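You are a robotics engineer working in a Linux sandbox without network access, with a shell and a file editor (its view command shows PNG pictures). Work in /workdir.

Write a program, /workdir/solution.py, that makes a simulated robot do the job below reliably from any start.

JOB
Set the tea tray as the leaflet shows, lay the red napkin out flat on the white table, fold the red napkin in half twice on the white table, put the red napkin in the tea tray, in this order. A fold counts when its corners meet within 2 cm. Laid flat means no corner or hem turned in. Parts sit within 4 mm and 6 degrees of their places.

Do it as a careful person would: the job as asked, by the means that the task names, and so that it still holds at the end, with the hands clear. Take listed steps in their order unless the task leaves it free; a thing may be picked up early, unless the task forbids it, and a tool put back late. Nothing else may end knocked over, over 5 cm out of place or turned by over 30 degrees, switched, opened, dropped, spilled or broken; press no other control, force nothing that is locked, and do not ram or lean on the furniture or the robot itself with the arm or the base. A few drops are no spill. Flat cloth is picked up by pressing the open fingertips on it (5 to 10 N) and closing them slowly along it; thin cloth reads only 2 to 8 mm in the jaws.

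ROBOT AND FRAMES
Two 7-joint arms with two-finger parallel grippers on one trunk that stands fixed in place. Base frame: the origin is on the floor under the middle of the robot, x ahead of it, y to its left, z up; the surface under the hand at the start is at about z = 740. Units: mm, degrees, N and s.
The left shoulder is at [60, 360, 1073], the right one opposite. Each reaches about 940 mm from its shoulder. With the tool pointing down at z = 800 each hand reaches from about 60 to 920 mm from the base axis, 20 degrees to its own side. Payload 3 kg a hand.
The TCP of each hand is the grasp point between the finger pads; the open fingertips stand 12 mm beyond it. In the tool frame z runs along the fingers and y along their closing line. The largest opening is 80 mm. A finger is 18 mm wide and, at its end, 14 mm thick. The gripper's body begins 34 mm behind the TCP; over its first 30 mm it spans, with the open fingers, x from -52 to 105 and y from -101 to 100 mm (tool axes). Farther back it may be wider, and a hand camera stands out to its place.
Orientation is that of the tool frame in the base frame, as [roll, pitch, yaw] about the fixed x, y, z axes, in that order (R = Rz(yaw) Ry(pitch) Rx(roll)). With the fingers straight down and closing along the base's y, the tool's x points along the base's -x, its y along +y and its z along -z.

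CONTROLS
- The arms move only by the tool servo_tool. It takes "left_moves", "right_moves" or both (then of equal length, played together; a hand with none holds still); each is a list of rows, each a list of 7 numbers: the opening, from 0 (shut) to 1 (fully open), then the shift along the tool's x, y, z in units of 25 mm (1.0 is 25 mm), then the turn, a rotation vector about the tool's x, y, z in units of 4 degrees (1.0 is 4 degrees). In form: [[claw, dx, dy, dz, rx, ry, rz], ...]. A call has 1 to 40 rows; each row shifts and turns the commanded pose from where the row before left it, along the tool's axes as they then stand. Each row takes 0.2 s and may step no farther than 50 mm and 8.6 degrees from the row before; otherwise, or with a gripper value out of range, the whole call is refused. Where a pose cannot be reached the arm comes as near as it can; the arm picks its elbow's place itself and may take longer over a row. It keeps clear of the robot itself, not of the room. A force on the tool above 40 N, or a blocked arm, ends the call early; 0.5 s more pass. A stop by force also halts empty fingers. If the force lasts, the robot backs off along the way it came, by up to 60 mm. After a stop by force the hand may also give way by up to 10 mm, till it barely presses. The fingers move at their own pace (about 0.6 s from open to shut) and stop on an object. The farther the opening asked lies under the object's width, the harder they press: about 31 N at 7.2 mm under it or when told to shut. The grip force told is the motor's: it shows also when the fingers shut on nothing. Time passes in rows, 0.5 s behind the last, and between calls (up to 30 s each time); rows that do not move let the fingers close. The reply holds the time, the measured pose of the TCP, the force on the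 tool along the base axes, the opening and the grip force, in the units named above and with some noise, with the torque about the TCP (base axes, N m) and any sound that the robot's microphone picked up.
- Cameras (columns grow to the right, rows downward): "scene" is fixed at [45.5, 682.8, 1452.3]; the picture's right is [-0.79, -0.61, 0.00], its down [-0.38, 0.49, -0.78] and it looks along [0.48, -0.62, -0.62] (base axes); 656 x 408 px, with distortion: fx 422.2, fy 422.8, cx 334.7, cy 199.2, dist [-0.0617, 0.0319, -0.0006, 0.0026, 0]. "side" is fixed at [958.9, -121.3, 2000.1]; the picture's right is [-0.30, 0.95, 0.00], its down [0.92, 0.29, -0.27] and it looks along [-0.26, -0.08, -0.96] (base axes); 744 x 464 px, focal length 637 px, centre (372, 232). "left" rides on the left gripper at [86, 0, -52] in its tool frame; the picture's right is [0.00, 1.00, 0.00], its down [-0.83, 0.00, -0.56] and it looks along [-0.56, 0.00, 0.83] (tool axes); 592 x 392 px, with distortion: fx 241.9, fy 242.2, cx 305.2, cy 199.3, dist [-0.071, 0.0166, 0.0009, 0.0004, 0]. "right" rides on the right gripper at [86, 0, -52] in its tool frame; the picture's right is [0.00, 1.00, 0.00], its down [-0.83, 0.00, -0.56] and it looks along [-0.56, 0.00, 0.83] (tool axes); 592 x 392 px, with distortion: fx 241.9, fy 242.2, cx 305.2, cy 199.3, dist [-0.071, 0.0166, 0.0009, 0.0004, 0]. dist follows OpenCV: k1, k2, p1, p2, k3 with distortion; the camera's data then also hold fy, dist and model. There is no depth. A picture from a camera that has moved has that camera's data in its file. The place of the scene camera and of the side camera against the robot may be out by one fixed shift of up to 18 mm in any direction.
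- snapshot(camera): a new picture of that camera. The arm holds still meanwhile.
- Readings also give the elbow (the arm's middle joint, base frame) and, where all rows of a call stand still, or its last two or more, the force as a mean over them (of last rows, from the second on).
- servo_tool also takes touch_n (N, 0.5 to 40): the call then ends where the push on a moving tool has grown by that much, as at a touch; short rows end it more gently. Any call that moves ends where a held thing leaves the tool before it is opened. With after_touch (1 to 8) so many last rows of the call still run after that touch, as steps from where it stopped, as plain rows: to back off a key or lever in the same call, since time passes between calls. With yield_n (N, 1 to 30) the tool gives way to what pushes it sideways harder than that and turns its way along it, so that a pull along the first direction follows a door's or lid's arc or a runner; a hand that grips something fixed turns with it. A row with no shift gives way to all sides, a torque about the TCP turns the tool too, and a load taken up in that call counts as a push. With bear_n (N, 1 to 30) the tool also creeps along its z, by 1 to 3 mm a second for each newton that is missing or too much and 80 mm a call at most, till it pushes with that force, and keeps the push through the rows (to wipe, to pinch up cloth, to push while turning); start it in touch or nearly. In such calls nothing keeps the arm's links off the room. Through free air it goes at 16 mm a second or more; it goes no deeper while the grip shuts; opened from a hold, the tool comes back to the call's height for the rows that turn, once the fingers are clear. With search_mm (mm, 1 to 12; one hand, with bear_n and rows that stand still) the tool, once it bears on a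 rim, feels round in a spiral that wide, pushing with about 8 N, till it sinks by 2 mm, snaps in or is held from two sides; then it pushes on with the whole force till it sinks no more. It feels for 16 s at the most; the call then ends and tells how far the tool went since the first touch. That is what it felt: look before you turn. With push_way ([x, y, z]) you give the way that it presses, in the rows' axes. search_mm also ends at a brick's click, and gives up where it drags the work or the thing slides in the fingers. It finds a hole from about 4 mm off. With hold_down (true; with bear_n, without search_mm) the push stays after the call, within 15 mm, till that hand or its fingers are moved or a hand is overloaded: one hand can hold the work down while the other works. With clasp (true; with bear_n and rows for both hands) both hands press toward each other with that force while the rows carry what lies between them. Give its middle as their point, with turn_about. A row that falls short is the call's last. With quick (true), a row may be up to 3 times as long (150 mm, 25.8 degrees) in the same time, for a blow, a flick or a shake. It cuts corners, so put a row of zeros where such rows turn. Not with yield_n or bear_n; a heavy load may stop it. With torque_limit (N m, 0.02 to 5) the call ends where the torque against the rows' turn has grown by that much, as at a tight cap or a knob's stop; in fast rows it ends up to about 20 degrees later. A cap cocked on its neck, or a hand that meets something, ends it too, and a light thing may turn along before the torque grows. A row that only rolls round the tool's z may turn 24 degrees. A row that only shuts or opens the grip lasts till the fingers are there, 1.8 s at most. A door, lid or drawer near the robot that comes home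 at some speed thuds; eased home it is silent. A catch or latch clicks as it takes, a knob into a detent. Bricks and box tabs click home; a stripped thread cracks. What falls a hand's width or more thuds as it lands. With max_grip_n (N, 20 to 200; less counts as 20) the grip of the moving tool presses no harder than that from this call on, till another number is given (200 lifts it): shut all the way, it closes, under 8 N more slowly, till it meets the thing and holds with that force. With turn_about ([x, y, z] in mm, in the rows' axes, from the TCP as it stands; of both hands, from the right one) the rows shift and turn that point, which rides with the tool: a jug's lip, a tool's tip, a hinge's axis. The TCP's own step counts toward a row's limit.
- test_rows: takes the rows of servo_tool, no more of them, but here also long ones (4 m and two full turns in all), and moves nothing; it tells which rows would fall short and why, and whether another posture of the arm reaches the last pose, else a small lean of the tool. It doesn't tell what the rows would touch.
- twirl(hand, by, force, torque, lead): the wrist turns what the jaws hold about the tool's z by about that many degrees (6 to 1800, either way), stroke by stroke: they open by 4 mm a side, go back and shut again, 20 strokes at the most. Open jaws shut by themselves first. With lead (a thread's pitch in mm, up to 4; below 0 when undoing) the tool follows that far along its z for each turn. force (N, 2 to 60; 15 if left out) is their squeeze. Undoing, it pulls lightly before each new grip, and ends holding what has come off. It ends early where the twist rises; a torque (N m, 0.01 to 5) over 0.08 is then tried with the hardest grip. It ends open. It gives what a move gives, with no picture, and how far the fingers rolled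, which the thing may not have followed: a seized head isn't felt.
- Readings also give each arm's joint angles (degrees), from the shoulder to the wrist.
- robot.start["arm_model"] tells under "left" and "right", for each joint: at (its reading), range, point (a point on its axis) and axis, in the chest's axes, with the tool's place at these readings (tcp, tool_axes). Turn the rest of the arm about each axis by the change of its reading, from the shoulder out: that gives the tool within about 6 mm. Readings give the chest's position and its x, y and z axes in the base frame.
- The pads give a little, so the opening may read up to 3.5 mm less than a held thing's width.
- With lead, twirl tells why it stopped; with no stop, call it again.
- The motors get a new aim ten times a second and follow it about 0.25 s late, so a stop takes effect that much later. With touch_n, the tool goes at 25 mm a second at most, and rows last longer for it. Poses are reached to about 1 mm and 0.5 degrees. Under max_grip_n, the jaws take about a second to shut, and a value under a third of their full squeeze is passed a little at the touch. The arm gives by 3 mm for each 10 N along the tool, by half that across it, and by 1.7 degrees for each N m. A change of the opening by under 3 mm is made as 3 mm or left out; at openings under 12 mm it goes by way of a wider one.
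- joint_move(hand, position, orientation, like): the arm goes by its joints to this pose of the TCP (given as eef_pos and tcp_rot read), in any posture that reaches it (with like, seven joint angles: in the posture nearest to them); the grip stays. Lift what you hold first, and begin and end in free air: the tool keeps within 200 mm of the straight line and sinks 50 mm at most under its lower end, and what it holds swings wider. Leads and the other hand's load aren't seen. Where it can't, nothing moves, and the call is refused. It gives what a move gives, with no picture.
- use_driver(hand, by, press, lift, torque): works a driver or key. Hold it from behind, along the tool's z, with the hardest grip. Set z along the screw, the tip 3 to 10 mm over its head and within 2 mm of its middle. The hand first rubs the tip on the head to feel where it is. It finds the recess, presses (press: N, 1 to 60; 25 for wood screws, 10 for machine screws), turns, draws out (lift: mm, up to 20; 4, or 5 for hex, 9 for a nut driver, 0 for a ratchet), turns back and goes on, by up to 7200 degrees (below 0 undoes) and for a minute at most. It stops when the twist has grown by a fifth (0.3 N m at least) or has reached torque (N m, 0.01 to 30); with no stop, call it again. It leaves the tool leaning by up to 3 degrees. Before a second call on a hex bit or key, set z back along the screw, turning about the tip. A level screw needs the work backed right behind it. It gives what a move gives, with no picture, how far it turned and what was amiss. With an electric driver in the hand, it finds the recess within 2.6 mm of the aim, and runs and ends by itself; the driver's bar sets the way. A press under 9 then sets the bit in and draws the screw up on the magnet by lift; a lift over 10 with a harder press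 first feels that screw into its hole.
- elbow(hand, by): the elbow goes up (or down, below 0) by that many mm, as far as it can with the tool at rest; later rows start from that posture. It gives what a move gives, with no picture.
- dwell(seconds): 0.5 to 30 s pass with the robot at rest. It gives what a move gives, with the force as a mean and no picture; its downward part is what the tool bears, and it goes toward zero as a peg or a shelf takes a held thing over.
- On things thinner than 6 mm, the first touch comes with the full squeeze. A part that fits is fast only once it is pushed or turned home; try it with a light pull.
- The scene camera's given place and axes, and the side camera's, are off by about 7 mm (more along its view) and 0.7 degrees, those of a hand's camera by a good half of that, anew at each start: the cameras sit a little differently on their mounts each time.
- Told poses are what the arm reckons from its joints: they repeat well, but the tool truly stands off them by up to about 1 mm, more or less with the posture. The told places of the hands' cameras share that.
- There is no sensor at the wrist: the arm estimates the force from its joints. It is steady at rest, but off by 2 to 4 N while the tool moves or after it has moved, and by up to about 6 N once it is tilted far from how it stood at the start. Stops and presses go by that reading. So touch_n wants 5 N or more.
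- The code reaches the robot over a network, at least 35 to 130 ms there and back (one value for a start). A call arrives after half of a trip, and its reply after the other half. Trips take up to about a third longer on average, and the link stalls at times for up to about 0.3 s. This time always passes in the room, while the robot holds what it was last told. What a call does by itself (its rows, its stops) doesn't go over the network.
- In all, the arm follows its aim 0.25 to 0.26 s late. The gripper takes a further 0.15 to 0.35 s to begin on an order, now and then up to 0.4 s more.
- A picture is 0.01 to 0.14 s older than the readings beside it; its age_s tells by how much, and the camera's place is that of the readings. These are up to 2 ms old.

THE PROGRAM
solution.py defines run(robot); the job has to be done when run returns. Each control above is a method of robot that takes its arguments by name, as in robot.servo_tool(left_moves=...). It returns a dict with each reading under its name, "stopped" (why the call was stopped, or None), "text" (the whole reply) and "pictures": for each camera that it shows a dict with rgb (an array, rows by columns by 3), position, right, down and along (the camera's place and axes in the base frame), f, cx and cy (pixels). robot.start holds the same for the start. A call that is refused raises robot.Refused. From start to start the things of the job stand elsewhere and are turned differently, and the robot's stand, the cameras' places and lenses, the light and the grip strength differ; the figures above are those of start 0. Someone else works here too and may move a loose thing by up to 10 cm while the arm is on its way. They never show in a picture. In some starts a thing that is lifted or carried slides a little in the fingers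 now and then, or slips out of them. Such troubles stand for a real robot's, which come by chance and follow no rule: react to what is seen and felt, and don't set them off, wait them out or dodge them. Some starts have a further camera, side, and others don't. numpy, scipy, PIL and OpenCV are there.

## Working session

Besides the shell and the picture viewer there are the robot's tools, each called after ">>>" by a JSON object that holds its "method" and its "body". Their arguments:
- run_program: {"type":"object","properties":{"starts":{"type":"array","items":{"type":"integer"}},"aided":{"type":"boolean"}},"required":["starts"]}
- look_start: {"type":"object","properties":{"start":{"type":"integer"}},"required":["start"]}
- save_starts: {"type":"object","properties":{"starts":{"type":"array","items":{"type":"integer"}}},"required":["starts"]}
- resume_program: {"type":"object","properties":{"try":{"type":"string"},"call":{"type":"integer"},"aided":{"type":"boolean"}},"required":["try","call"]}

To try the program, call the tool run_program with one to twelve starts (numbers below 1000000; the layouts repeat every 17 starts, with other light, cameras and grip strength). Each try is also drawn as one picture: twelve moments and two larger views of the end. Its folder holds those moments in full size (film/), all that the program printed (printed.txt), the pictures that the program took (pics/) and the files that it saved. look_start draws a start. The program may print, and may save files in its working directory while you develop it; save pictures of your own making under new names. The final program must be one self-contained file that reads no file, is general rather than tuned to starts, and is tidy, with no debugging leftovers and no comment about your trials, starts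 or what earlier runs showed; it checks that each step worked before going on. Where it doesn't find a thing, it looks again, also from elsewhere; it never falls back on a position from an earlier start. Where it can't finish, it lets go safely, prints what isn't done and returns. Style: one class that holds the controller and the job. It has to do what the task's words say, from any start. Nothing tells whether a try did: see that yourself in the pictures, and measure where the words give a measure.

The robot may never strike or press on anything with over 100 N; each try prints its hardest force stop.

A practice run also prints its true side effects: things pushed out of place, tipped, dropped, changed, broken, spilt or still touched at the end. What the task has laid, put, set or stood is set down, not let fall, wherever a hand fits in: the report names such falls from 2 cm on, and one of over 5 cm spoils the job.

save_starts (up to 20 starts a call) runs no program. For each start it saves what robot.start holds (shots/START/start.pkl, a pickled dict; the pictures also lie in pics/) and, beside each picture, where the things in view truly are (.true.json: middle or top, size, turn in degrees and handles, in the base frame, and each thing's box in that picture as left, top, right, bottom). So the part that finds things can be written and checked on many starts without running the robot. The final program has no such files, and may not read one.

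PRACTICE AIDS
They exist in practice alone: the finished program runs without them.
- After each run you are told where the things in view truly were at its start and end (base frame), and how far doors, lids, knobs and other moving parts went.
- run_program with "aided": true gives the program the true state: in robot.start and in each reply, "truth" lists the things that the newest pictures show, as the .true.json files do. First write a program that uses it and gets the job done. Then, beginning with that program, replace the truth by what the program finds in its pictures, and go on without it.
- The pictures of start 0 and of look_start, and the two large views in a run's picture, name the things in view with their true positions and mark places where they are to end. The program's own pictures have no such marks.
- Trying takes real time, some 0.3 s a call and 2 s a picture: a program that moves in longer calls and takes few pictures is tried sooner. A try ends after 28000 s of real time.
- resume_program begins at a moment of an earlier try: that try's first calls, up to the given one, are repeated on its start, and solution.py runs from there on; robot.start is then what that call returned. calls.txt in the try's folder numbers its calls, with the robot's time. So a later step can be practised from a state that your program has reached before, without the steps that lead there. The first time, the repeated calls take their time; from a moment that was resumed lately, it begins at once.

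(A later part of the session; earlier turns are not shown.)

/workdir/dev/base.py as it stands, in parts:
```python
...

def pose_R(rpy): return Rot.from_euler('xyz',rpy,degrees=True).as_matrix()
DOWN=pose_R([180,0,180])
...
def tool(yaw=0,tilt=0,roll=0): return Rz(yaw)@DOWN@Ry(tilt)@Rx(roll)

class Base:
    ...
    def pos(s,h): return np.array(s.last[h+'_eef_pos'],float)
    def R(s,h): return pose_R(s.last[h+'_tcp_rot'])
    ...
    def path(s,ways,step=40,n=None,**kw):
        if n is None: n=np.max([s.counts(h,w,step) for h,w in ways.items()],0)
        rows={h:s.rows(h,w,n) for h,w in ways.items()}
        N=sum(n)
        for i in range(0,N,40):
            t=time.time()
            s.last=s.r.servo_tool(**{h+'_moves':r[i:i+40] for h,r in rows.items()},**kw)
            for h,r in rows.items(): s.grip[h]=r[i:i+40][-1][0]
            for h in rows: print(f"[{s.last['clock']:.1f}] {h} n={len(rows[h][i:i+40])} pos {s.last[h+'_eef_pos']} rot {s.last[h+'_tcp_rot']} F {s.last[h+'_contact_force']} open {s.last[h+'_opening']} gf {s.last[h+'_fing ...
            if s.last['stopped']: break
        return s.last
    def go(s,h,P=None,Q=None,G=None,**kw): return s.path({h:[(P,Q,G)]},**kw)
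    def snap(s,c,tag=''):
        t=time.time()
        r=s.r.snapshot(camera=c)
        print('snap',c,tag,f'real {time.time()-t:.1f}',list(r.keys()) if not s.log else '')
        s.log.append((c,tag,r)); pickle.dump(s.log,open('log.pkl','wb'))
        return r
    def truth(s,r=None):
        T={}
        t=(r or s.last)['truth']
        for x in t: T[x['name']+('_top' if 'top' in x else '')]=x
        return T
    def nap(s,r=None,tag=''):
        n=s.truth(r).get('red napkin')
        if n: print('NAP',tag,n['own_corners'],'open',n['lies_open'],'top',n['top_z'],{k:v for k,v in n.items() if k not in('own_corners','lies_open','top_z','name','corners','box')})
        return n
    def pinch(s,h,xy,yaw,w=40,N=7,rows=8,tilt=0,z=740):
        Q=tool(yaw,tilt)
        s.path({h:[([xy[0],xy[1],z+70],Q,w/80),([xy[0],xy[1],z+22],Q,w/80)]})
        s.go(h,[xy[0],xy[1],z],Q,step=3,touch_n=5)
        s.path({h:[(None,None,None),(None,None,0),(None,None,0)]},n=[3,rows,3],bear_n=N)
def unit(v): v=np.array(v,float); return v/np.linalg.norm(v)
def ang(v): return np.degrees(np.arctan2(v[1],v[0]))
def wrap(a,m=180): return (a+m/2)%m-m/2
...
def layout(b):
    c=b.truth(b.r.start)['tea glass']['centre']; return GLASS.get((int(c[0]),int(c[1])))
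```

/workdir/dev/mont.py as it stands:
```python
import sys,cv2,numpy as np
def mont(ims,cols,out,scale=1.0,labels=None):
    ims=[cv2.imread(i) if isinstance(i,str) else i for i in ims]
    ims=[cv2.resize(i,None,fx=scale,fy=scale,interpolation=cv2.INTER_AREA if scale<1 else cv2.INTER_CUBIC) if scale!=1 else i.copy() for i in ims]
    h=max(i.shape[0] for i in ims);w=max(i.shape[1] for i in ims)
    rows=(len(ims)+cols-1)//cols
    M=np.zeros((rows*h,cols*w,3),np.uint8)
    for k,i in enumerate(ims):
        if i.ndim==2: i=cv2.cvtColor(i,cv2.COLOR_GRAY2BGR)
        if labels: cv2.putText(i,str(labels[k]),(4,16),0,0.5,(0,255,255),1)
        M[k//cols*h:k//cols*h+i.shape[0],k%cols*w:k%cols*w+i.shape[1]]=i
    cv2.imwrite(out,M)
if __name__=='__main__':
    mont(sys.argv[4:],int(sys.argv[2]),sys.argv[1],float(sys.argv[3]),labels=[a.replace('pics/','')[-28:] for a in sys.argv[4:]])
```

View /workdir/v/a.png

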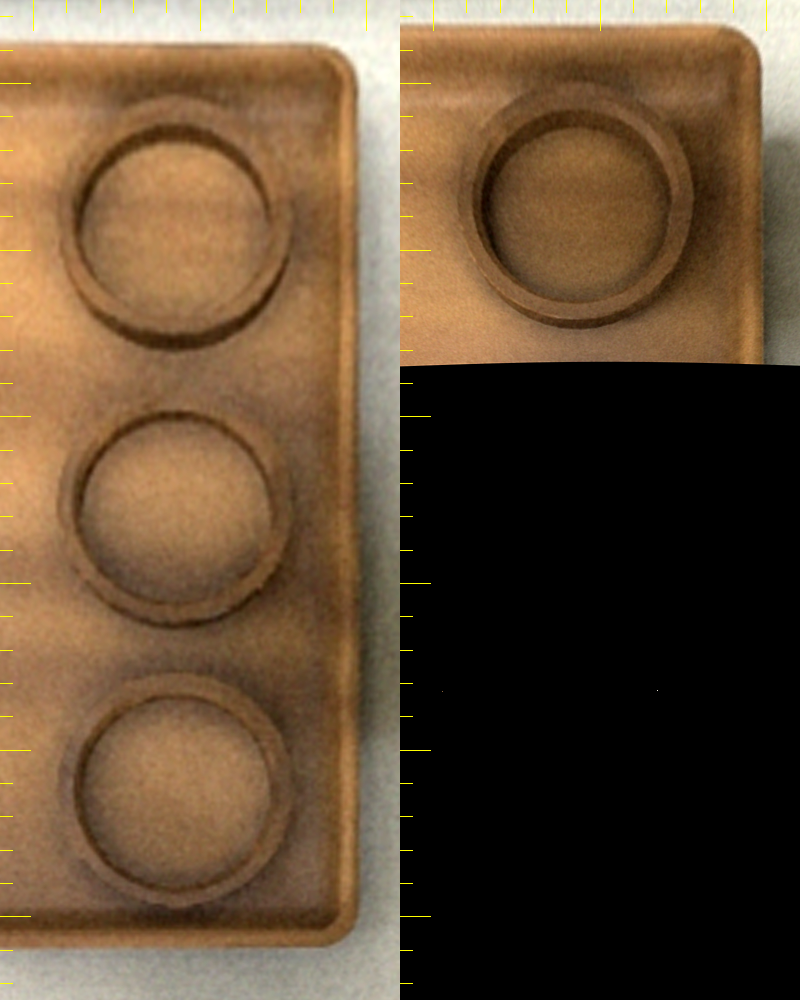

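```bash
cd /workdir; python3 - <<'E'
s=open('dev/base.py').read()
s=s.replace("def pose_R(rpy)","LOG=open('log.txt','w')\ndef print(*a):\n    LOG.write(' '.join(str(x) for x in a)+'\\n'); LOG.flush()\ndef pose_R(rpy)",1)
s=s.replace("""        print('snap',c,tag,f'real {time.time()-t:.1f}',list(r.keys()) if not s.log else '')
        s.log.append((c,tag,r)); pickle.dump(s.log,open('log.pkl','wb'))
""","""        s.log.append((c,tag,r,{k:v for k,v in s.last.items() if k!='pictures'})); pickle.dump(s.log,open('log.pkl','wb'))
""")
s=s.replace("""stop {s.last['stopped']} real {time.time()-t:.1f} pics {list(s.last.get('pictures') or [])}")""","""stop {str(s.last['stopped'])[:70]} real {time.time()-t:.1f}")""")
s=s.replace("""        s.path({h:[([xy[0],xy[1],z+70],Q,w/80),([xy[0],xy[1],z+22],Q,w/80)]})
        s.go(h,[xy[0],xy[1],z],Q,step=3,touch_n=5)
        s.path({h:[(None,None,None),(None,None,0),(None,None,0)]},n=[3,rows,3],bear_n=N)""","""        s.path({h:[([xy[0],xy[1],z+80],Q,w/80),([xy[0],xy[1],z+30],Q,w/80),([xy[0],xy[1],z+17],Q,w/80)]})
        s.path({h:[(None,None,None),(None,None,0),(None,None,0)]},n=[5,rows,1],bear_n=N)""").replace("w=40,N=7,rows=8","w=40,N=7,rows=4")
s=s.replace("""print('NAP',tag,n['own_corners'],'open',n['lies_open'],'top',n['top_z'],{k:v for k,v in n.items() if k not in('own_corners','lies_open','top_z','name','corners','box')})""","""print('NAP',tag,np.array(n['own_corners']).astype(int).tolist(),'open',n['lies_open'],'top',n['top_z'],{k:v for k,v in n.items() if k not in('own_corners','lies_open','top_z','name','corners','box','centre')})""")
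s+='''
def P3(xy,z): return np.array([xy[0],xy[1],z],float)
def clear_glass(b):
    T=b.truth(b.r.start); g=T['tea glass']['centre']; t=np.array(T['tea tray']['centre'])+[0,-40,0]
    b.path({'right':[(P3(g,900),tool(),1),(P3(g,810),None,1)]})
    b.path({'right':[(None,None,0),(None,None,0)]},n=[1,1])
    b.path({'right':[(P3(g,920),None,0),(P3(t,920),None,0),(P3(t,822),None,0)]})
    b.go('right',P3(t,817.5),step=3)
    b.path({'right':[(None,None,1),(None,None,1),(P3(t,950),None,1)]},n=[1,1,4])
def view(b,c,tag=''):
    b.path({'left':[(P3(b.pos('left'),max(900,b.pos('left')[2])),None,None),(P3(np.array(c[:2])+[-30,0],1000),tool(0,20),1)]})
    return b.nap(b.snap('left'),tag)
def truthnow(b,tag=''):
    return b.nap(b.snap('side'),tag)
def frame(n):
    C=np.array(n['own_corners'])[:,:2]
    mid=(C[1]+C[3])/2; a=unit(C[1]-C[3]); p=np.array([a[1],-a[0]])
    return C,mid,a,p
def release(b,hs,w=0.6,up=100):
    b.path({h:[(None,None,w),(None,None,w),(b.pos(h)+[0,0,up],None,None)] for h in hs},n=[2,1,4])
'''
open('dev/base.py','w').write(s)
E
cat > dev/e4.py <<'E'
def geometry(b,full):
    T=b.truth(b.r.start); tray=np.array(T['tea tray']['centre'])
    for (dx,dy,z,yaw,tilt) in [(-20,-60,960,0,20),(0,-60,940,90,20),(-20,-100,900,-70,15),(-20,-130,860,0,20),(-85,-130,840,0,0),(20,-130,840,0,0),(-30,-110,850,90,10),(-30,0,960,150,10),(-130,-60,980,0,20)]:
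        b.go('right',tray+[dx,dy,z-750],tool(yaw,tilt)); b.snap('right','tray')
    for k in ['tea infuser','sugar pot','milk jug','sugar pot lid','tea glass']:
        c=np.array(T[k]['centre'])
        b.go('right',[c[0],c[1],890],tool(0,0)); b.snap('right',k)
        b.go('right',[c[0]+20,c[1],890],tool(0,25)); b.snap('right',k)
        b.go('right',[c[0]-60,c[1],860],tool(0,0))
        b.go('right',[c[0]-55,c[1],785],tool(0,-20)); b.snap('right',k)
        b.go('right',[c[0]-60,c[1],890],tool(0,0))
def strokes(b,h,w,length):
    n=b.nap(b.r.start); C,mid,a,p=frame(n)
    for ci,goal in((2,mid-p*212),(0,mid+p*212)):
        for k in range(5):
            C,mid,a,p=frame(n); goal=mid+(p if ci==0 else -p)*212
            d=goal-C[ci]; L=np.linalg.norm(d)
            if L<45: break
            out=d/L; f=(goal+C[ci])/2; Q=tool(wrap(ang(out))); g=f-out*45; z=752.5+h
            b.path({'left':[(P3(b.pos('left'),max(800,b.pos('left')[2])),None,w),(P3(g,800),Q,None),(P3(g,z+8),Q,None)]})
            b.path({'left':[(P3(g,z),Q,None),(P3(g+out*length,z),Q,None),(P3(g+out*(length+10),800),Q,None)]},step=12)
            n=truthnow(b,f'stroke {ci} {k}') or n
        n=view(b,mid,'flap')
def spread(b):
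    n=b.nap(b.r.start)
    for ci in(2,0):
        for k in range(5):
            C,mid,a,p=frame(n); goal=mid+(p if ci==0 else -p)*212
            d=goal-C[ci]; L=np.linalg.norm(d)
            if L<45: break
            out=d/L; Q=tool(wrap(ang(out)+90)); g=C[ci]-out*1
            b.path({'left':[(P3(b.pos('left'),max(800,b.pos('left')[2])),None,.25),(P3(g,800),Q,None),(P3(g,757),Q,None)]})
            b.path({'left':[(None,None,None),(None,None,1),(None,None,1)]},n=[5,3,1],bear_n=5)
            b.snap('left')
            b.go('left',P3(g,800))
            n=truthnow(b,f'spread {ci} {k}') or n
        n=view(b,mid,'flap')
def hang(b):
    T=b.truth(b.r.start); tray=np.array(T['tea tray']['centre'])
    n=b.nap(b.r.start); C,mid,a,p=frame(n)
    clear_glass(b)
    g=C[1]-a*35
    b.pinch('left',g,wrap(ang(a)))
    y=tray[1]+410
    b.go('left',P3(mid,1200),tool(0),step=30)
    b.go('right',[mid[0],mid[1]-300,960],tool(90,-40)); b.nap(b.snap('right'),'hang'); b.snap('scene')
    b.go('right',[mid[0]-100,mid[1]-450,1000],tool(0))
    b.path({'left':[([tray[0]+190,y,1160],tool(0,-20),None),([tray[0]+170,y,1120],tool(0,-20),None),([tray[0]-150,y,800],tool(0),None),([tray[0]-230,y,765],None,None)]},step=25)
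    release(b,['left']); view(b,[tray[0]-30,y],'laid')
def twohand(b):
    T=b.truth(b.r.start); tray=np.array(T['tea tray']['centre'])
    n=b.nap(b.r.start); C,mid,a,p=frame(n)
    clear_glass(b)
    e=unit(a-p); i=unit(a+p)   # along the near edge, inward
    g1=C[3]+e*15+i*28; g2=C[3]+e*160+i*28
    yw=ang(i)
    b.pinch('right',g1,yw+90); b.pinch('left',g2,yw-90,tilt=-10)
    y=tray[1]+270; D=145
    def both(x,z,r=0): return {'right':[x,y,z],'left':[x,y+D,z]}
    Qs={'right':tool(90),'left':tool(-90,-10)}
    W=[both(mid[0]-30,1090)]
    b.path({h:[(w[h],Qs[h],None) for w in W] for h in Qs},step=25)
    b.nap(b.snap('side'),'hang'); b.snap('scene'); b.snap('left')
    x0=tray[0]-230
    W=[both(x0+300,1060),both(x0+290,1020),both(x0+50,790),both(x0,765)]
    b.path({h:[(w[h],Qs[h],None) for w in W] for h in Qs},step=25)
    release(b,['left','right']); b.go('right',[450,-300,950]); view(b,[x0+150,y+150],'laid')
def diagonal(b):
    T=b.truth(b.r.start); tray=np.array(T['tea tray']['centre'])
    n=b.nap(b.r.start); C,mid,a,p=frame(n)
    clear_glass(b)
    g1=C[3]+a*35; g2=C[1]-a*35
    b.pinch('right',g1,ang(a)); b.pinch('left',g2,ang(a)-180)
    Qs={'right':b.R('right'),'left':b.R('left')}
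    def both(d,z): return {'right':P3(g1+p*d,z),'left':P3(g2+p*d,z)}
    for W in ([both(0,880)],[both(0,990)],[both(0,930)],[both(0,850)],[both(0,765)]):
        b.path({h:[(w[h],Qs[h],None) for w in W] for h in Qs},step=25)
        b.nap(b.snap('side'),'hang'); b.snap('right')
    release(b,['left','right']); b.go('right',[450,-300,950]); view(b,mid,'laid')
def run(robot):
    b=Base(robot); L=layout(b)
    {6:lambda:geometry(b,1),10:lambda:geometry(b,1),8:lambda:strokes(b,2.5,.6,65),2:lambda:strokes(b,4,.4,65),16:lambda:strokes(b,2.5,.3,90),12:lambda:spread(b),5:lambda:hang(b),4:lambda:twohand(b),15:lambda:diagonal(b)}[L]()
E
cat dev/base.py dev/e4.py > solution.py
```

```text
(no output)
```

>>> {"method": "run_program", "body": {"starts": [6,10,8,2,16,12,5,4,15], "aided": true}}

```text
start 6: the program ran to its end; ended at 65 s after 58 calls; force stops 0; side effects: none; picture: runs/005_start6/film.png
truly, at the start (base frame, mm): tea glass middle [416.0, 10.0, 784.0], turned 124.0 degrees; tea infuser middle [437.0, -465.0, 776.0], turned 53.0 degrees; sugar pot middle [417.0, -356.0, 768.0], turned 29.0 degrees; sugar pot lid middle [424.0, -104.0, 756.0], turned 105.0 degrees; milk jug middle [437.0, -193.0, 774.0], turned 101.0 degrees; red napkin middle [546.0, 214.0, 744.0], its own corners [[584.0, 180.0, 741.0], [671.0, 381.0, 741.0], [512.0, 185.0, 741.0], [416.0, 53.0, 741.0]], 70% lying open; white table top [675.0, -117.0, 740.0], turned 90.0 degrees; tea tray top [625.0, -162.0, 747.0], turned -90.0 degrees; tea tray middle [625.0, -210.0, 750.0], turned -90.0 degrees; leaflet middle [891.0, -250.0, 873.0], turned -87.0 degrees
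truly, at the end (base frame, mm): tea glass middle [416.0, 10.0, 784.0], turned 124.0 degrees; tea infuser middle [437.0, -465.0, 776.0], turned 53.0 degrees; sugar pot middle [417.0, -356.0, 768.0], turned 29.0 degrees; sugar pot lid middle [424.0, -104.0, 756.0], turned 105.0 degrees; milk jug middle [437.0, -193.0, 774.0], turned 101.0 degrees; red napkin middle [546.0, 214.0, 744.0], its own corners [[584.0, 180.0, 741.0], [671.0, 381.0, 741.0], [512.0, 185.0, 741.0], [416.0, 53.0, 741.0]], 70% lying open; white table top [675.0, -117.0, 740.0], turned 90.0 degrees; tea tray top [625.0, -162.0, 747.0], turned -90.0 degrees; tea tray middle [625.0, -210.0, 750.0], turned -90.0 degrees

start 10: the program ran to its end; ended at 63 s after 58 calls; force stops 0; side effects: none; picture: runs/005_start10/film.png
truly, at the start (base frame, mm): tea glass middle [419.0, 82.0, 784.0], turned -104.0 degrees; tea infuser middle [539.0, -453.0, 776.0], turned 56.0 degrees; sugar pot middle [481.0, -341.0, 768.0], turned 2.0 degrees; sugar pot lid middle [477.0, -37.0, 756.0], turned 53.0 degrees; milk jug middle [488.0, -256.0, 774.0], turned -174.0 degrees; red napkin middle [611.0, 226.0, 744.0], its own corners [[643.0, 189.0, 741.0], [757.0, 375.0, 741.0], [572.0, 202.0, 741.0], [460.0, 85.0, 741.0]], 72% lying open; white table top [725.0, -117.0, 740.0], turned 90.0 degrees; tea tray top [675.0, -162.0, 747.0], turned -90.0 degrees; tea tray middle [675.0, -210.0, 750.0], turned -90.0 degrees
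truly, at the end (base frame, mm): tea glass middle [422.0, 92.0, 784.0], turned -104.0 degrees; tea infuser middle [539.0, -453.0, 776.0], turned 56.0 degrees; sugar pot middle [481.0, -341.0, 768.0], turned 2.0 degrees; sugar pot lid middle [477.0, -37.0, 756.0], turned 53.0 degrees; milk jug middle [488.0, -256.0, 774.0], turned -174.0 degrees; red napkin middle [611.0, 226.0, 744.0], its own corners [[643.0, 189.0, 741.0], [757.0, 375.0, 741.0], [572.0, 202.0, 741.0], [460.0, 85.0, 741.0]], 72% lying open; white table top [725.0, -117.0, 740.0], turned 90.0 degrees; tea tray top [675.0, -162.0, 747.0], turned -90.0 degrees; tea tray middle [675.0, -210.0, 750.0], turned -90.0 degrees

start 8: the program ran to its end; ended at 45 s after 31 calls; force stops 0; side effects: none; picture: runs/005_start8/film.png
truly, at the start (base frame, mm): tea glass middle [434.0, -35.0, 784.0], turned 114.0 degrees; tea infuser middle [467.0, -451.0, 776.0], turned 146.0 degrees; sugar pot middle [435.0, -319.0, 768.0], turned 94.0 degrees; sugar pot lid middle [401.0, -123.0, 756.0], turned 77.0 degrees; milk jug middle [443.0, -208.0, 774.0], turned -90.0 degrees; red napkin middle [637.0, 171.0, 744.0], its own corners [[671.0, 133.0, 741.0], [777.0, 326.0, 741.0], [600.0, 146.0, 741.0], [492.0, 25.0, 741.0]], 70% lying open; white table top [675.0, -117.0, 740.0], turned 90.0 degrees; tea tray top [625.0, -162.0, 747.0], turned -90.0 degrees; tea tray middle [625.0, -210.0, 750.0], turned -90.0 degrees; leaflet middle [892.0, -188.0, 873.0], turned -89.0 degrees
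truly, at the end (base frame, mm): tea glass middle [434.0, -35.0, 784.0], turned 114.0 degrees; tea infuser middle [467.0, -451.0, 776.0], turned 146.0 degrees; sugar pot middle [435.0, -319.0, 768.0], turned 94.0 degrees; sugar pot lid middle [401.0, -123.0, 756.0], turned 77.0 degrees; milk jug middle [443.0, -208.0, 774.0], turned -90.0 degrees; red napkin middle [706.0, 102.0, 743.0], its own corners [[736.0, -5.0, 741.0], [877.0, 232.0, 741.0], [572.0, 268.0, 741.0], [550.0, -37.0, 741.0]], 88% lying open; white table top [675.0, -117.0, 740.0], turned 90.0 degrees; tea tray top [629.0, -178.0, 747.0], turned -93.0 degrees; tea tray middle [627.0, -226.0, 750.0], turned -93.0 degrees; leaflet middle [900.0, -191.0, 873.0], turned -91.0 degrees
truly, parts that move: pizza box lid flap turns from 90 (shut) to 0 (open) degrees: 0 at the start, 0 to 0 on the way, 0 at the end; pizza box lid turns from 90 (shut) to 0 (open) degrees: 0 at the start, 0 to 0 on the way, 0 at the end; pizza box right lid wing turns from 90 (shut) to 0 (open) degrees: 0 at the start, 0 to 0 on the way, 0 at the end; pizza box left lid wing turns from 90 (shut) to 0 (open) degrees: 0 at the start, 0 to 0 on the way, 0 at the end; pizza box back wall turns from 90 (shut) to 0 (open) degrees: -0 at the start, -0 to -0 on the way, -0 at the end

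start 2: the program ran to its end; ended at 40 s after 25 calls; force stops 0; side effects: none; picture: runs/005_start2/film.png
truly, at the start (base frame, mm): tea glass middle [459.0, -109.0, 784.0], turned 72.0 degrees; tea infuser middle [479.0, -538.0, 776.0], turned -97.0 degrees; sugar pot middle [464.0, -427.0, 768.0], turned -91.0 degrees; sugar pot lid middle [456.0, -192.0, 756.0], turned 86.0 degrees; milk jug middle [457.0, -340.0, 774.0], turned -67.0 degrees; red napkin middle [684.0, 133.0, 744.0], its own corners [[712.0, 90.0, 741.0], [843.0, 268.0, 741.0], [643.0, 113.0, 741.0], [520.0, 8.0, 741.0]], 71% lying open; white table top [725.0, -217.0, 740.0], turned 90.0 degrees; tea tray top [675.0, -262.0, 747.0], turned -90.0 degrees; tea tray middle [675.0, -310.0, 750.0], turned -90.0 degrees; pizza box lid flap middle [608.0, 440.0, 741.0], turned to 0.0 degrees (shut 90.0, open 0.0)
truly, at the end (base frame, mm): tea glass middle [459.0, -109.0, 784.0], turned 72.0 degrees; tea infuser middle [479.0, -538.0, 776.0], turned -97.0 degrees; sugar pot middle [464.0, -427.0, 768.0], turned -91.0 degrees; sugar pot lid middle [456.0, -192.0, 756.0], turned 86.0 degrees; milk jug middle [457.0, -340.0, 774.0], turned -67.0 degrees; red napkin middle [688.0, 136.0, 741.0], its own corners [[793.0, -63.0, 741.0], [881.0, 234.0, 741.0], [587.0, 326.0, 753.0], [497.0, 33.0, 741.0]], 97% lying open; white table top [725.0, -217.0, 740.0], turned 90.0 degrees; tea tray top [675.0, -262.0, 747.0], turned -90.0 degrees; tea tray middle [675.0, -310.0, 750.0], turned -90.0 degrees; pizza box lid flap middle [608.0, 440.0, 741.0], turned to 0.0 degrees (shut 90.0, open 0.0)
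truly, parts that move: pizza box lid flap turns from 90 (shut) to 0 (open) degrees: 0 at the start, 0 to 0 on the way, 0 at the end; pizza box lid turns from 90 (shut) to 0 (open) degrees: 0 at the start, 0 to 0 on the way, 0 at the end; pizza box left lid wing turns from 90 (shut) to 0 (open) degrees: 0 at the start, 0 to 0 on the way, 0 at the end; pizza box right lid wing turns from 90 (shut) to 0 (open) degrees: 0 at the start, 0 to 0 on the way, 0 at the end; pizza box back wall turns from 90 (shut) to 0 (open) degrees: -0 at the start, -0 to -0 on the way, -0 at the end; pizza box right back ear turns from 90 (shut) to 0 (open) degrees: 0 at the start, 0 to 0 on the way, 0 at the end; pizza box left back ear turns from 90 (shut) to 0 (open) degrees: 0 at the start, 0 to 0 on the way, 0 at the end

start 16: the program ran to its end; ended at 57 s after 34 calls; force stops 0; side effects: none; picture: runs/005_start16/film.png
truly, at the start (base frame, mm): tea glass middle [406.0, 2.0, 784.0], turned 94.0 degrees; tea infuser middle [416.0, -468.0, 776.0], turned -29.0 degrees; sugar pot middle [425.0, -294.0, 768.0], turned 115.0 degrees; sugar pot lid middle [407.0, -94.0, 756.0], turned 47.0 degrees; milk jug middle [382.0, -188.0, 774.0], turned -86.0 degrees; red napkin middle [613.0, 210.0, 744.0], its own corners [[648.0, 173.0, 741.0], [750.0, 368.0, 741.0], [577.0, 184.0, 741.0], [471.0, 61.0, 741.0]], 71% lying open; white table top [675.0, -117.0, 740.0], turned 90.0 degrees; tea tray top [625.0, -162.0, 747.0], turned -90.0 degrees; tea tray middle [625.0, -210.0, 750.0], turned -90.0 degrees; pizza box lid flap middle [558.0, 540.0, 741.0], turned to 0.0 degrees (shut 90.0, open 0.0)
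truly, at the end (base frame, mm): tea glass middle [406.0, 2.0, 784.0], turned 94.0 degrees; tea infuser middle [416.0, -468.0, 776.0], turned -29.0 degrees; sugar pot middle [425.0, -294.0, 768.0], turned 115.0 degrees; sugar pot lid middle [407.0, -94.0, 756.0], turned 47.0 degrees; milk jug middle [382.0, -188.0, 774.0], turned -86.0 degrees; red napkin middle [699.0, 67.0, 744.0], its own corners [[730.0, -19.0, 741.0], [879.0, 173.0, 741.0], [578.0, 157.0, 742.0], [522.0, -45.0, 741.0]], 77% lying open; white table top [675.0, -117.0, 740.0], turned 90.0 degrees; tea tray top [636.0, -194.0, 747.0], turned -95.0 degrees; tea tray middle [632.0, -242.0, 750.0], turned -95.0 degrees; leaflet middle [885.0, -218.0, 873.0], turned -93.0 degrees
truly, parts that move: pizza box lid flap turns from 90 (shut) to 0 (open) degrees: 0 at the start, 0 to 0 on the way, 0 at the end; pizza box lid turns from 90 (shut) to 0 (open) degrees: 0 at the start, 0 to 0 on the way, 0 at the end; pizza box right lid wing turns from 90 (shut) to 0 (open) degrees: 0 at the start, 0 to 0 on the way, 0 at the end; pizza box left lid wing turns from 90 (shut) to 0 (open) degrees: 0 at the start, 0 to 0 on the way, 0 at the end

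start 12: the program ran to its end; ended at 74 s after 54 calls; force stops 0; side effects: none; picture: runs/005_start12/film.png
truly, at the start (base frame, mm): tea glass middle [501.0, -24.0, 784.0], turned 87.0 degrees; tea infuser middle [470.0, -502.0, 776.0], turned -30.0 degrees; sugar pot middle [420.0, -335.0, 768.0], turned 45.0 degrees; sugar pot lid middle [414.0, -101.0, 756.0], turned 109.0 degrees; milk jug middle [423.0, -228.0, 774.0], turned 96.0 degrees; red napkin middle [651.0, 157.0, 744.0], its own corners [[678.0, 115.0, 741.0], [816.0, 285.0, 741.0], [609.0, 139.0, 741.0], [481.0, 39.0, 741.0]], 70% lying open; white table top [675.0, -167.0, 740.0], turned 90.0 degrees; tea tray top [625.0, -212.0, 747.0], turned -90.0 degrees; tea tray middle [625.0, -260.0, 750.0], turned -90.0 degrees; leaflet middle [874.0, -157.0, 873.0], turned -90.0 degrees
truly, at the end (base frame, mm): tea glass middle [501.0, -24.0, 784.0], turned 87.0 degrees; tea infuser middle [470.0, -502.0, 776.0], turned -30.0 degrees; sugar pot middle [420.0, -335.0, 768.0], turned 45.0 degrees; sugar pot lid middle [414.0, -101.0, 756.0], turned 109.0 degrees; milk jug middle [423.0, -228.0, 774.0], turned 96.0 degrees; red napkin middle [650.0, 166.0, 743.0], its own corners [[666.0, 87.0, 741.0], [849.0, 246.0, 741.0], [602.0, 170.0, 741.0], [453.0, 96.0, 741.0]], 76% lying open; white table top [675.0, -167.0, 740.0], turned 90.0 degrees; tea tray top [625.0, -212.0, 747.0], turned -90.0 degrees; tea tray middle [625.0, -260.0, 750.0], turned -90.0 degrees; pizza box lid flap middle [558.0, 490.0, 741.0], turned to 0.0 degrees (shut 90.0, open 0.0); leaflet middle [874.0, -157.0, 873.0], turned -90.0 degrees
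truly, parts that move: pizza box lid flap turns from 90 (shut) to 0 (open) degrees: 0 at the start, 0 to 0 on the way, 0 at the end; pizza box lid turns from 90 (shut) to 0 (open) degrees: 0 at the start, 0 to 0 on the way, 0 at the end; pizza box left lid wing turns from 90 (shut) to 0 (open) degrees: 0 at the start, 0 to 0 on the way, 0 at the end; pizza box right lid wing turns from 90 (shut) to 0 (open) degrees: 0 at the start, 0 to 0 on the way, 0 at the end

start 5: the program ran to its end; ended at 64 s after 18 calls; force stops 0; side effects: none; picture: runs/005_start5/film.png
truly, at the start (base frame, mm): tea glass middle [466.0, -47.0, 784.0], turned -137.0 degrees; tea infuser middle [492.0, -502.0, 776.0], turned -153.0 degrees; sugar pot middle [471.0, -365.0, 768.0], turned -169.0 degrees; sugar pot lid middle [452.0, -154.0, 756.0], turned -41.0 degrees; milk jug middle [461.0, -252.0, 774.0], turned 153.0 degrees; red napkin middle [624.0, 192.0, 744.0], its own corners [[663.0, 162.0, 741.0], [733.0, 370.0, 741.0], [591.0, 160.0, 741.0], [507.0, 21.0, 741.0]], 71% lying open; white table top [725.0, -167.0, 740.0], turned 90.0 degrees; tea tray top [675.0, -212.0, 747.0], turned -90.0 degrees; tea tray middle [675.0, -260.0, 750.0], turned -90.0 degrees; leaflet middle [948.0, -350.0, 873.0], turned -90.0 degrees
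truly, at the end (base frame, mm): tea glass middle [466.0, -47.0, 784.0], turned -137.0 degrees; tea infuser middle [492.0, -502.0, 776.0], turned -153.0 degrees; sugar pot middle [471.0, -365.0, 768.0], turned -169.0 degrees; sugar pot lid middle [452.0, -154.0, 756.0], turned -41.0 degrees; milk jug middle [461.0, -252.0, 774.0], turned 153.0 degrees; red napkin middle [898.0, 143.0, 755.0], its own corners [[953.0, 94.0, 745.0], [1049.0, 83.0, 769.0], [960.0, 177.0, 741.0], [788.0, 229.0, 741.0]], 33% lying open; white table top [725.0, -167.0, 740.0], turned 90.0 degrees; tea tray top [675.0, -212.0, 747.0], turned -90.0 degrees; tea tray middle [675.0, -260.0, 750.0], turned -90.0 degrees; pizza box lid flap middle [608.0, 490.0, 741.0], turned to 0.0 degrees (shut 90.0, open 0.0)
truly, parts that move: pizza box lid flap turns from 90 (shut) to 0 (open) degrees: 0 at the start, 0 to 0 on the way, 0 at the end; pizza box left lid wing turns from 90 (shut) to 0 (open) degrees: 0 at the start, 0 to 0 on the way, 0 at the end; pizza box lid turns from 90 (shut) to 0 (open) degrees: 0 at the start, 0 to 0 on the way, 0 at the end; pizza box right lid wing turns from 90 (shut) to 0 (open) degrees: 0 at the start, 0 to 0 on the way, 0 at the end; pizza box left back ear turns from 90 (shut) to 0 (open) degrees: 0 at the start, 0 to 0 on the way, 0 at the end

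start 4: the program ran to its end; ended at 38 s after 18 calls; force stops 0; side effects: none; picture: runs/005_start4/film.png
truly, at the start (base frame, mm): tea glass middle [372.0, -89.0, 784.0], turned 69.0 degrees; tea infuser middle [379.0, -534.0, 776.0], turned -179.0 degrees; sugar pot middle [490.0, -608.0, 768.0], turned -135.0 degrees; sugar pot lid middle [388.0, -200.0, 756.0], turned 163.0 degrees; milk jug middle [329.0, -315.0, 774.0], turned 27.0 degrees; red napkin middle [588.0, 85.0, 744.0], its own corners [[623.0, 48.0, 741.0], [724.0, 243.0, 741.0], [551.0, 58.0, 741.0], [447.0, -65.0, 741.0]], 70% lying open; white table top [625.0, -217.0, 740.0], turned 90.0 degrees; tea tray top [575.0, -262.0, 747.0], turned -90.0 degrees; tea tray middle [575.0, -310.0, 750.0], turned -90.0 degrees
truly, at the end (base frame, mm): tea glass middle [575.0, -350.0, 791.0], turned 69.0 degrees; tea infuser middle [379.0, -534.0, 776.0], turned -179.0 degrees; sugar pot middle [490.0, -608.0, 768.0], turned -135.0 degrees; sugar pot lid middle [388.0, -200.0, 756.0], turned 163.0 degrees; milk jug middle [329.0, -315.0, 774.0], turned 27.0 degrees; red napkin middle [588.0, 85.0, 744.0], its own corners [[623.0, 48.0, 741.0], [724.0, 243.0, 741.0], [551.0, 58.0, 741.0], [447.0, -65.0, 741.0]], 70% lying open; white table top [625.0, -217.0, 740.0], turned 90.0 degrees; tea tray top [575.0, -262.0, 747.0], turned -90.0 degrees; tea tray middle [575.0, -310.0, 750.0], turned -90.0 degrees; leaflet middle [846.0, -321.0, 873.0], turned -89.0 degrees; pizza box lid flap middle [508.0, 440.0, 741.0], turned to 0.0 degrees (shut 90.0, open 0.0)
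truly, parts that move: pizza box lid flap turns from 90 (shut) to 0 (open) degrees: 0 at the start, 0 to 0 on the way, 0 at the end

start 15: the program ran to its end; ended at 66 s after 30 calls; force stops 0; side effects: none; picture: runs/005_start15/film.png
truly, at the start (base frame, mm): tea glass middle [387.0, 93.0, 784.0], turned 110.0 degrees; tea infuser middle [482.0, -530.0, 776.0], turned -104.0 degrees; sugar pot middle [420.0, -278.0, 768.0], turned 53.0 degrees; sugar pot lid middle [415.0, -66.0, 756.0], turned 69.0 degrees; milk jug middle [424.0, -181.0, 774.0], turned 98.0 degrees; red napkin middle [605.0, 247.0, 744.0], its own corners [[632.0, 204.0, 741.0], [772.0, 373.0, 741.0], [563.0, 229.0, 741.0], [435.0, 131.0, 741.0]], 71% lying open; white table top [675.0, -117.0, 740.0], turned 90.0 degrees; tea tray top [625.0, -162.0, 747.0], turned -90.0 degrees; tea tray middle [625.0, -210.0, 750.0], turned -90.0 degrees; leaflet middle [895.0, -180.0, 873.0], turned -88.0 degrees
truly, at the end (base frame, mm): tea glass middle [387.0, 93.0, 784.0], turned 111.0 degrees; tea infuser middle [482.0, -530.0, 776.0], turned -104.0 degrees; sugar pot middle [420.0, -278.0, 768.0], turned 53.0 degrees; sugar pot lid middle [415.0, -66.0, 756.0], turned 69.0 degrees; milk jug middle [424.0, -181.0, 774.0], turned 98.0 degrees; red napkin middle [717.0, 332.0, 745.0], its own corners [[739.0, 250.0, 741.0], [775.0, 385.0, 744.0], [692.0, 331.0, 741.0], [568.0, 225.0, 741.0]], 52% lying open; white table top [675.0, -117.0, 740.0], turned 90.0 degrees; tea tray top [625.0, -162.0, 747.0], turned -90.0 degrees; tea tray middle [625.0, -210.0, 750.0], turned -90.0 degrees; pizza box lid flap middle [558.0, 540.0, 741.0], turned to 0.0 degrees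 (shut 90.0, open 0.0)
truly, parts that move: pizza box lid flap turns from 90 (shut) to 0 (open) degrees: 0 at the start, 0 to 0 on the way, 0 at the end; pizza box left lid wing turns from 90 (shut) to 0 (open) degrees: 0 at the start, 0 to 0 on the way, 0 at the end; pizza box lid turns from 90 (shut) to 0 (open) degrees: 0 at the start, 0 to 0 on the way, 0 at the end; pizza box right lid wing turns from 90 (shut) to 0 (open) degrees: 0 at the start, 0 to 0 on the way, 0 at the end; pizza box left back ear turns from 90 (shut) to 0 (open) degrees: 0 at the start, 0 to 0 on the way, 0 at the end
```

```bash
cd /workdir; for s in 8 2 16 12 5 4 15; do echo $s; grep NAP runs/005_start$s/log.txt | cut -c1-150; done
```

```text
8
NAP  [[671, 133, 741], [777, 326, 741], [600, 146, 741], [492, 25, 741]] open 0.7 top 765.0 {}
NAP stroke 2 0 [[656, 148, 741], [778, 335, 741], [556, 189, 741], [470, 42, 741]] open 0.76 top 766.0 {}
NAP stroke 2 1 [[636, 172, 741], [770, 352, 741], [522, 235, 741], [446, 75, 741]] open 0.77 top 768.0 {}
NAP stroke 2 2 [[632, 178, 741], [771, 352, 741], [478, 287, 741], [436, 88, 741]] open 0.79 top 764.0 {}
NAP stroke 2 3 [[624, 188, 741], [777, 352, 741], [478, 421, 741], [425, 110, 741]] open 0.88 top 764.0 {}
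NAP flap [[624, 188, 741], [777, 352, 741], [478, 421, 741], [425, 110, 741]] open 0.88 top 764.0 {}
NAP stroke 0 0 [[659, 135, 741], [807, 310, 741], [506, 373, 741], [455, 64, 741]] open 0.9 top 763.0 {}
NAP stroke 0 1 [[690, 77, 741], [833, 275, 741], [530, 330, 741], [487, 20, 741]] open 0.9 top 763.0 {}
NAP stroke 0 2 [[722, 25, 741], [861, 248, 741], [559, 301, 741], [517, -9, 741]] open 0.91 top 771.0 {}
NAP stroke 0 3 [[753, 1, 742], [877, 232, 741], [570, 270, 741], [549, -36, 741]] open 0.89 top 768.0 {}
NAP stroke 0 4 [[741, -5, 747], [877, 232, 741], [571, 269, 741], [549, -36, 741]] open 0.87 top 769.0 {}
NAP flap [[736, -5, 741], [877, 232, 741], [572, 268, 741], [550, -37, 741]] open 0.88 top 768.0 {}
2
NAP  [[712, 90, 741], [843, 268, 741], [643, 113, 741], [520, 8, 741]] open 0.71 top 765.0 {}
NAP stroke 2 0 [[695, 111, 741], [844, 279, 741], [603, 162, 741], [498, 30, 741]] open 0.75 top 767.0 {}
NAP stroke 2 1 [[679, 134, 741], [839, 293, 741], [581, 221, 741], [477, 64, 741]] open 0.79 top 771.0 {}
NAP stroke 2 2 [[667, 152, 741], [835, 306, 741], [568, 276, 741], [463, 90, 741]] open 0.83 top 768.0 {}
NAP stroke 2 3 [[660, 165, 741], [832, 316, 741], [537, 408, 754], [454, 108, 741]] open 0.88 top 764.0 {}
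NAP flap [[660, 165, 741], [832, 316, 741], [537, 409, 754], [454, 108, 741]] open 0.88 top 764.0 {}
NAP stroke 0 0 [[693, 112, 741], [854, 278, 741], [559, 366, 753], [475, 69, 741]] open 0.9 top 765.0 {}
NAP stroke 0 1 [[730, 56, 741], [874, 246, 741], [579, 332, 754], [496, 35, 741]] open 0.92 top 763.0 {}
NAP stroke 0 2 [[793, -63, 741], [881, 234, 741], [587, 326, 753], [497, 33, 741]] open 0.97 top 753.0 {}
NAP flap [[793, -63, 741], [881, 234, 741], [587, 326, 753], [497, 33, 741]] open 0.97 top 753.0 {}
16
NAP  [[648, 173, 741], [750, 368, 741], [577, 184, 741], [471, 61, 741]] open 0.71 top 765.0 {}
NAP stroke 2 0 [[610, 206, 741], [742, 387, 741], [513, 237, 741], [420, 107, 741]] open 0.74 top 765.0 {}
NAP stroke 2 1 [[578, 240, 741], [731, 404, 741], [462, 309, 741], [378, 163, 741]] open 0.77 top 765.0 {}
NAP stroke 2 2 [[574, 246, 741], [732, 404, 741], [434, 353, 741], [369, 179, 741]] open 0.78 top 764.0 {}
NAP stroke 2 3 [[570, 252, 741], [733, 404, 741], [429, 403, 742], [361, 197, 741]] open 0.79 top 764.0 {}
NAP stroke 2 4 [[570, 252, 741], [733, 404, 741], [429, 403, 742], [361, 197, 741]] open 0.79 top 764.0 {}
NAP flap [[570, 252, 741], [733, 404, 741], [429, 403, 742], [361, 197, 741]] open 0.79 top 764.0 {}
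NAP stroke 0 0 [[609, 175, 741], [772, 336, 741], [469, 331, 742], [400, 129, 741]] open 0.8 top 764.0 {}
NAP stroke 0 1 [[649, 96, 741], [805, 276, 741], [503, 261, 742], [440, 57, 741]] open 0.81 top 766.0 {}
NAP stroke 0 2 [[694, 33, 741], [845, 220, 741], [543, 201, 742], [483, -4, 741]] open 0.8 top 772.0 {}
NAP stroke 0 3 [[737, -21, 741], [876, 177, 741], [576, 159, 742], [520, -44, 741]] open 0.78 top 769.0 {}
NAP stroke 0 4 [[731, -28, 741], [879, 173, 741], [579, 157, 742], [522, -45, 741]] open 0.77 top 770.0 {}
NAP flap [[730, -19, 741], [879, 173, 741], [578, 157, 742], [522, -45, 741]] open 0.77 top 773.0 {}
12
NAP  [[678, 115, 741], [816, 285, 741], [609, 139, 741], [481, 39, 741]] open 0.7 top 765.0 {}
NAP spread 2 0 [[666, 128, 741], [821, 287, 741], [596, 164, 741], [464, 61, 741]] open 0.72 top 765.0 {}
NAP spread 2 1 [[653, 148, 741], [821, 296, 741], [586, 190, 741], [448, 96, 741]] open 0.73 top 766.0 {}
NAP spread 2 2 [[642, 166, 741], [822, 302, 741], [578, 216, 741], [439, 126, 741]] open 0.73 top 766.0 {}
NAP spread 2 3 [[633, 181, 741], [823, 305, 741], [573, 237, 741], [426, 157, 741]] open 0.74 top 766.0 {}
NAP spread 2 4 [[623, 203, 741], [824, 312, 741], [568, 265, 741], [415, 198, 741]] open 0.74 top 766.0 {}
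NAP flap [[623, 203, 741], [824, 312, 741], [568, 265, 741], [415, 198, 741]] open 0.74 top 766.0 {}
NAP spread 0 0 [[631, 179, 741], [824, 309, 741], [574, 248, 741], [419, 186, 741]] open 0.75 top 768.0 {}
NAP spread 0 1 [[640, 154, 741], [830, 293, 741], [581, 228, 741], [426, 165, 741]] open 0.75 top 769.0 {}
NAP spread 0 2 [[647, 131, 741], [835, 278, 741], [586, 211, 741], [434, 143, 741]] open 0.75 top 768.0 {}
NAP spread 0 3 [[656, 109, 741], [840, 265, 741], [592, 193, 741], [442, 124, 741]] open 0.76 top 769.0 {}
NAP spread 0 4 [[666, 87, 741], [849, 246, 741], [602, 170, 741], [453, 96, 741]] open 0.76 top 769.0 {}
NAP flap [[666, 87, 741], [849, 246, 741], [602, 170, 741], [453, 96, 741]] open 0.76 top 769.0 {}
5
NAP  [[663, 162, 741], [733, 370, 741], [591, 160, 741], [507, 21, 741]] open 0.71 top 765.0 {}
NAP hang [[700, 160, 913], [646, 191, 1203], [697, 221, 908], [545, 233, 786]] open 0.15 top 1203.0 {}
NAP laid [[953, 94, 745], [1049, 83, 769], [960, 177, 741], [788, 229, 741]] open 0.33 top 787.0 {}
4
NAP  [[623, 48, 741], [724, 243, 741], [551, 58, 741], [447, -65, 741]] open 0.7 top 765.0 {}
NAP hang [[623, 48, 741], [724, 243, 741], [551, 58, 741], [447, -65, 741]] open 0.7 top 765.0 {}
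NAP laid [[623, 48, 741], [724, 243, 741], [551, 58, 741], [447, -65, 741]] open 0.7 top 765.0 {}
15
NAP  [[632, 204, 741], [772, 373, 741], [563, 229, 741], [435, 131, 741]] open 0.71 top 765.0 {}
NAP hang [[672, 234, 741], [766, 373, 880], [601, 260, 741], [469, 154, 741]] open 0.64 top 880.0 {}
NAP hang [[734, 257, 742], [766, 374, 994], [690, 332, 744], [567, 225, 741]] open 0.41 top 994.0 {}
NAP hang [[738, 253, 741], [767, 372, 934], [690, 333, 741], [567, 225, 741]] open 0.46 top 934.0 {}
NAP hang [[738, 253, 741], [768, 371, 855], [690, 333, 741], [567, 225, 741]] open 0.52 top 855.0 {}
NAP hang [[738, 253, 741], [767, 374, 769], [691, 333, 741], [568, 225, 741]] open 0.52 top 770.0 {}
NAP laid [[739, 250, 741], [775, 385, 744], [692, 331, 741], [568, 225, 741]] open 0.52 top 772.0 {}
```

```bash
cd /workdir; for s in 5 4 15; do echo $s; grep -v NAP runs/005_start$s/log.txt | cut -c1-190 | head -14; done
```

```text
5
[2.0] right n=11 pos [479.4, -104.8, 915.4] rot [179.3, -0.3, 179.5] F [2.9, -4.7, -3.3] open 80.0 gf 0.1 stop None real 2.2
[3.9] right n=2 pos [479.2, -104.9, 915.3] rot [179.3, -0.3, 179.6] F [0.7, -3.9, -2.3] open 0.0 gf 26.7 stop None real 1.5
[4.7] right n=14 pos [479.1, -103.8, 915.3] rot [179.1, -0.4, 179.5] F [2.6, -7.0, -0.8] open 0.0 gf 27.4 stop None real 0.8
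[13.3] right n=40 pos [559.1, -182.3, 880.1] rot [-180.0, 0.0, -179.9] F [-1.4, 1.5, 0.6] open 0.0 gf 26.6 stop None real 6.8
[22.0] right n=40 pos [638.7, -262.1, 844.2] rot [-180.0, 0.0, -179.9] F [0.8, 0.6, -1.8] open 0.0 gf 27.2 stop None real 8.4
[26.4] right n=19 pos [676.4, -300.4, 826.6] rot [-180.0, 0.0, -179.9] F [0.0, 0.9, -1.9] open 0.0 gf 27.0 stop None real 5.6
[28.9] right n=6 pos [675.1, -299.9, 949.7] rot [-180.0, 0.0, -179.9] F [0.7, 0.8, -2.6] open 79.6 gf 0.1 stop None real 2.0
[32.3] left n=14 pos [713.9, 340.9, 756.8] rot [-179.8, -0.1, -122.7] F [0.8, 0.1, -0.2] open 40.2 gf 0.1 stop None real 4.7
[46.0] left n=10 pos [715.5, 340.6, 753.7] rot [-180.0, 0.0, -123.1] F [-0.8, -0.1, 7.5] open 2.0 gf 7.9 stop None real 35.8
[49.8] left n=16 pos [619.0, 195.6, 1197.3] rot [-179.9, 0.1, -179.9] F [0.6, -0.6, -0.9] open 2.0 gf 7.5 stop None real 14.8
[53.1] right n=13 pos [620.1, -104.7, 961.0] rot [-179.8, 40.0, -89.8] F [0.1, 0.3, -0.6] open 79.6 gf 0.0 stop None real 10.5
[56.6] right n=13 pos [519.2, -254.8, 999.3] rot [-179.9, -0.2, 179.9] F [2.3, 0.7, 0.8] open 79.6 gf 0.2 stop None real 8.4
[59.5] left n=36 pos [854.6, 151.1, 1160.2] rot [179.9, 19.1, 179.9] F [1.1, -1.7, -0.2] open 2.0 gf 7.4 stop None real 8.0
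[61.3] left n=7 pos [853.6, 151.4, 1161.6] rot [179.9, 19.1, 179.9] F [-1.1, 0.1, -0.1] open 48.0 gf 0.0 stop None real 5.0
4
[3.4] right n=13 pos [372.2, -89.3, 810.4] rot [180.0, 0.0, -179.8] F [0.8, -0.8, 0.5] open 80.1 gf 0.1 stop None real 2.8
[5.3] right n=2 pos [372.2, -89.4, 810.4] rot [180.0, 0.1, -179.9] F [0.7, -0.4, 0.4] open 57.0 gf 40.1 stop None real 2.3
[8.9] right n=15 pos [574.8, -350.7, 821.6] rot [180.0, 0.1, -179.9] F [-0.2, -1.0, -0.6] open 57.0 gf 40.3 stop None real 6.6
[9.8] right n=2 pos [575.0, -349.7, 817.9] rot [180.0, 0.1, -179.9] F [-0.4, -0.7, -1.4] open 57.0 gf 40.5 stop None real 1.4
[12.0] right n=6 pos [574.2, -350.3, 949.4] rot [180.0, 0.1, -179.9] F [-0.2, 0.4, 0.9] open 80.1 gf 0.2 stop None real 2.3
[14.3] right n=15 pos [513.5, -163.1, 869.8] rot [-180.0, 0.1, -122.4] F [0.0, -0.3, 0.5] open 53.0 gf 0.0 stop None real 3.0
[17.5] right n=10 pos [513.5, -163.3, 855.3] rot [-180.0, 0.1, -122.4] F [0.8, -0.8, 0.5] open 0.0 gf 31.0 stop None real 2.8
[18.7] left n=14 pos [563.4, -32.4, 1044.2] rot [180.0, 0.1, 179.7] F [0.4, -0.8, -1.2] open 76.0 gf 0.0 stop None real 1.9
[21.5] left n=10 pos [562.6, -32.4, 1032.7] rot [180.0, 0.1, 179.6] F [-0.7, -0.5, -1.3] open 40.0 gf 0.1 stop None real 2.8
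[22.7] right n=12 pos [513.7, -162.7, 856.2] rot [-180.0, 0.1, -122.4] F [-0.8, 0.0, 1.2] open 0.0 gf 31.4 stop None real 1.6
[22.7] left n=12 pos [562.6, -20.5, 1037.5] rot [-179.2, 0.9, 172.3] F [-0.5, -0.4, 0.5] open 0.0 gf 31.3 stop None real 1.6
[29.6] right n=30 pos [345.5, -40.3, 766.0] rot [179.8, -0.1, -89.9] F [0.9, -0.9, 0.2] open 0.0 gf 31.0 stop None real 7.3
[29.6] left n=30 pos [345.0, 106.5, 765.4] rot [179.9, 10.0, 90.2] F [1.5, -0.3, -0.2] open 0.0 gf 31.1 stop None real 7.3
[32.6] left n=7 pos [345.2, 106.5, 865.0] rot [180.0, 9.7, 90.2] F [-0.7, -2.1, -0.3] open 47.9 gf 0.0 stop None real 4.0
15
[3.0] right n=16 pos [419.5, 27.7, 914.2] rot [-179.9, 0.0, -179.9] F [-0.3, 0.6, 0.4] open 80.0 gf 0.2 stop None real 3.0
[4.5] right n=2 pos [419.7, 27.6, 914.3] rot [180.0, 0.0, 180.0] F [-0.6, 0.8, 0.6] open 0.0 gf 12.6 stop None real 1.2
[5.2] right n=16 pos [419.7, 27.6, 914.2] rot [180.0, 0.0, 180.0] F [-0.6, 0.8, 0.7] open 0.0 gf 12.9 stop None real 0.8
[13.8] right n=40 pos [487.8, -64.0, 882.8] rot [180.0, 0.0, 180.0] F [-1.0, 2.2, 0.9] open 0.0 gf 12.7 stop None real 8.3
[22.3] right n=40 pos [555.6, -155.9, 850.5] rot [180.0, 0.0, 180.0] F [-0.6, 0.9, 0.6] open 0.0 gf 12.7 stop None real 7.6
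[31.1] right n=40 pos [623.3, -248.4, 818.7] rot [180.0, 0.0, 180.0] F [-2.4, 1.4, 0.7] open 0.0 gf 13.1 stop None real 7.9
[33.6] right n=6 pos [624.7, -250.3, 949.9] rot [180.0, 0.1, 180.0] F [-0.7, 0.0, -0.8] open 80.0 gf 0.1 stop None real 2.8
[35.6] right n=15 pos [537.8, -30.2, 878.9] rot [180.0, -0.2, -160.9] F [-0.5, 0.0, -0.5] open 56.9 gf 0.0 stop None real 2.1
[38.9] right n=10 pos [537.9, -31.4, 862.5] rot [180.0, -0.2, -160.9] F [-0.5, 0.6, -0.2] open 0.0 gf 16.6 stop None real 3.0
[44.3] left n=22 pos [743.8, 352.4, 757.1] rot [-179.9, -0.2, 35.4] F [0.8, -0.6, -0.8] open 39.4 gf 0.0 stop None real 6.2
[47.3] left n=10 pos [745.0, 352.4, 753.6] rot [-180.0, -0.3, 35.4] F [-2.1, 0.4, 7.1] open 1.9 gf 16.4 stop None real 8.5
[49.4] right n=8 pos [461.8, 151.3, 880.2] rot [-179.9, -0.2, -160.9] F [-0.4, 0.0, 0.7] open 0.0 gf 17.1 stop None real 7.0
[49.4] left n=8 pos [743.0, 352.6, 875.7] rot [-179.9, -0.2, 35.4] F [-0.1, -1.1, -2.1] open 1.9 gf 16.0 stop None real 7.0
[51.0] right n=5 pos [463.9, 150.7, 990.2] rot [180.0, -0.2, -160.9] F [-0.3, 0.1, -1.1] open 0.0 gf 16.8 stop None real 5.8
```

```bash
cd /workdir; python3 dev/mont.py v/a.png 3 1 $(ls runs/005_start2/pics/0*_left.png | tail -2) $(ls runs/005_start5/pics/0*_right.png | tail -1) $(ls runs/005_start5/pics/0*_scene.png | tail -1) $(ls runs/005_start5/pics/0*_left.png | tail -1)  $(ls runs/005_start8/pics/0*_left.png | tail -1)
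```

```text
(no output)
```

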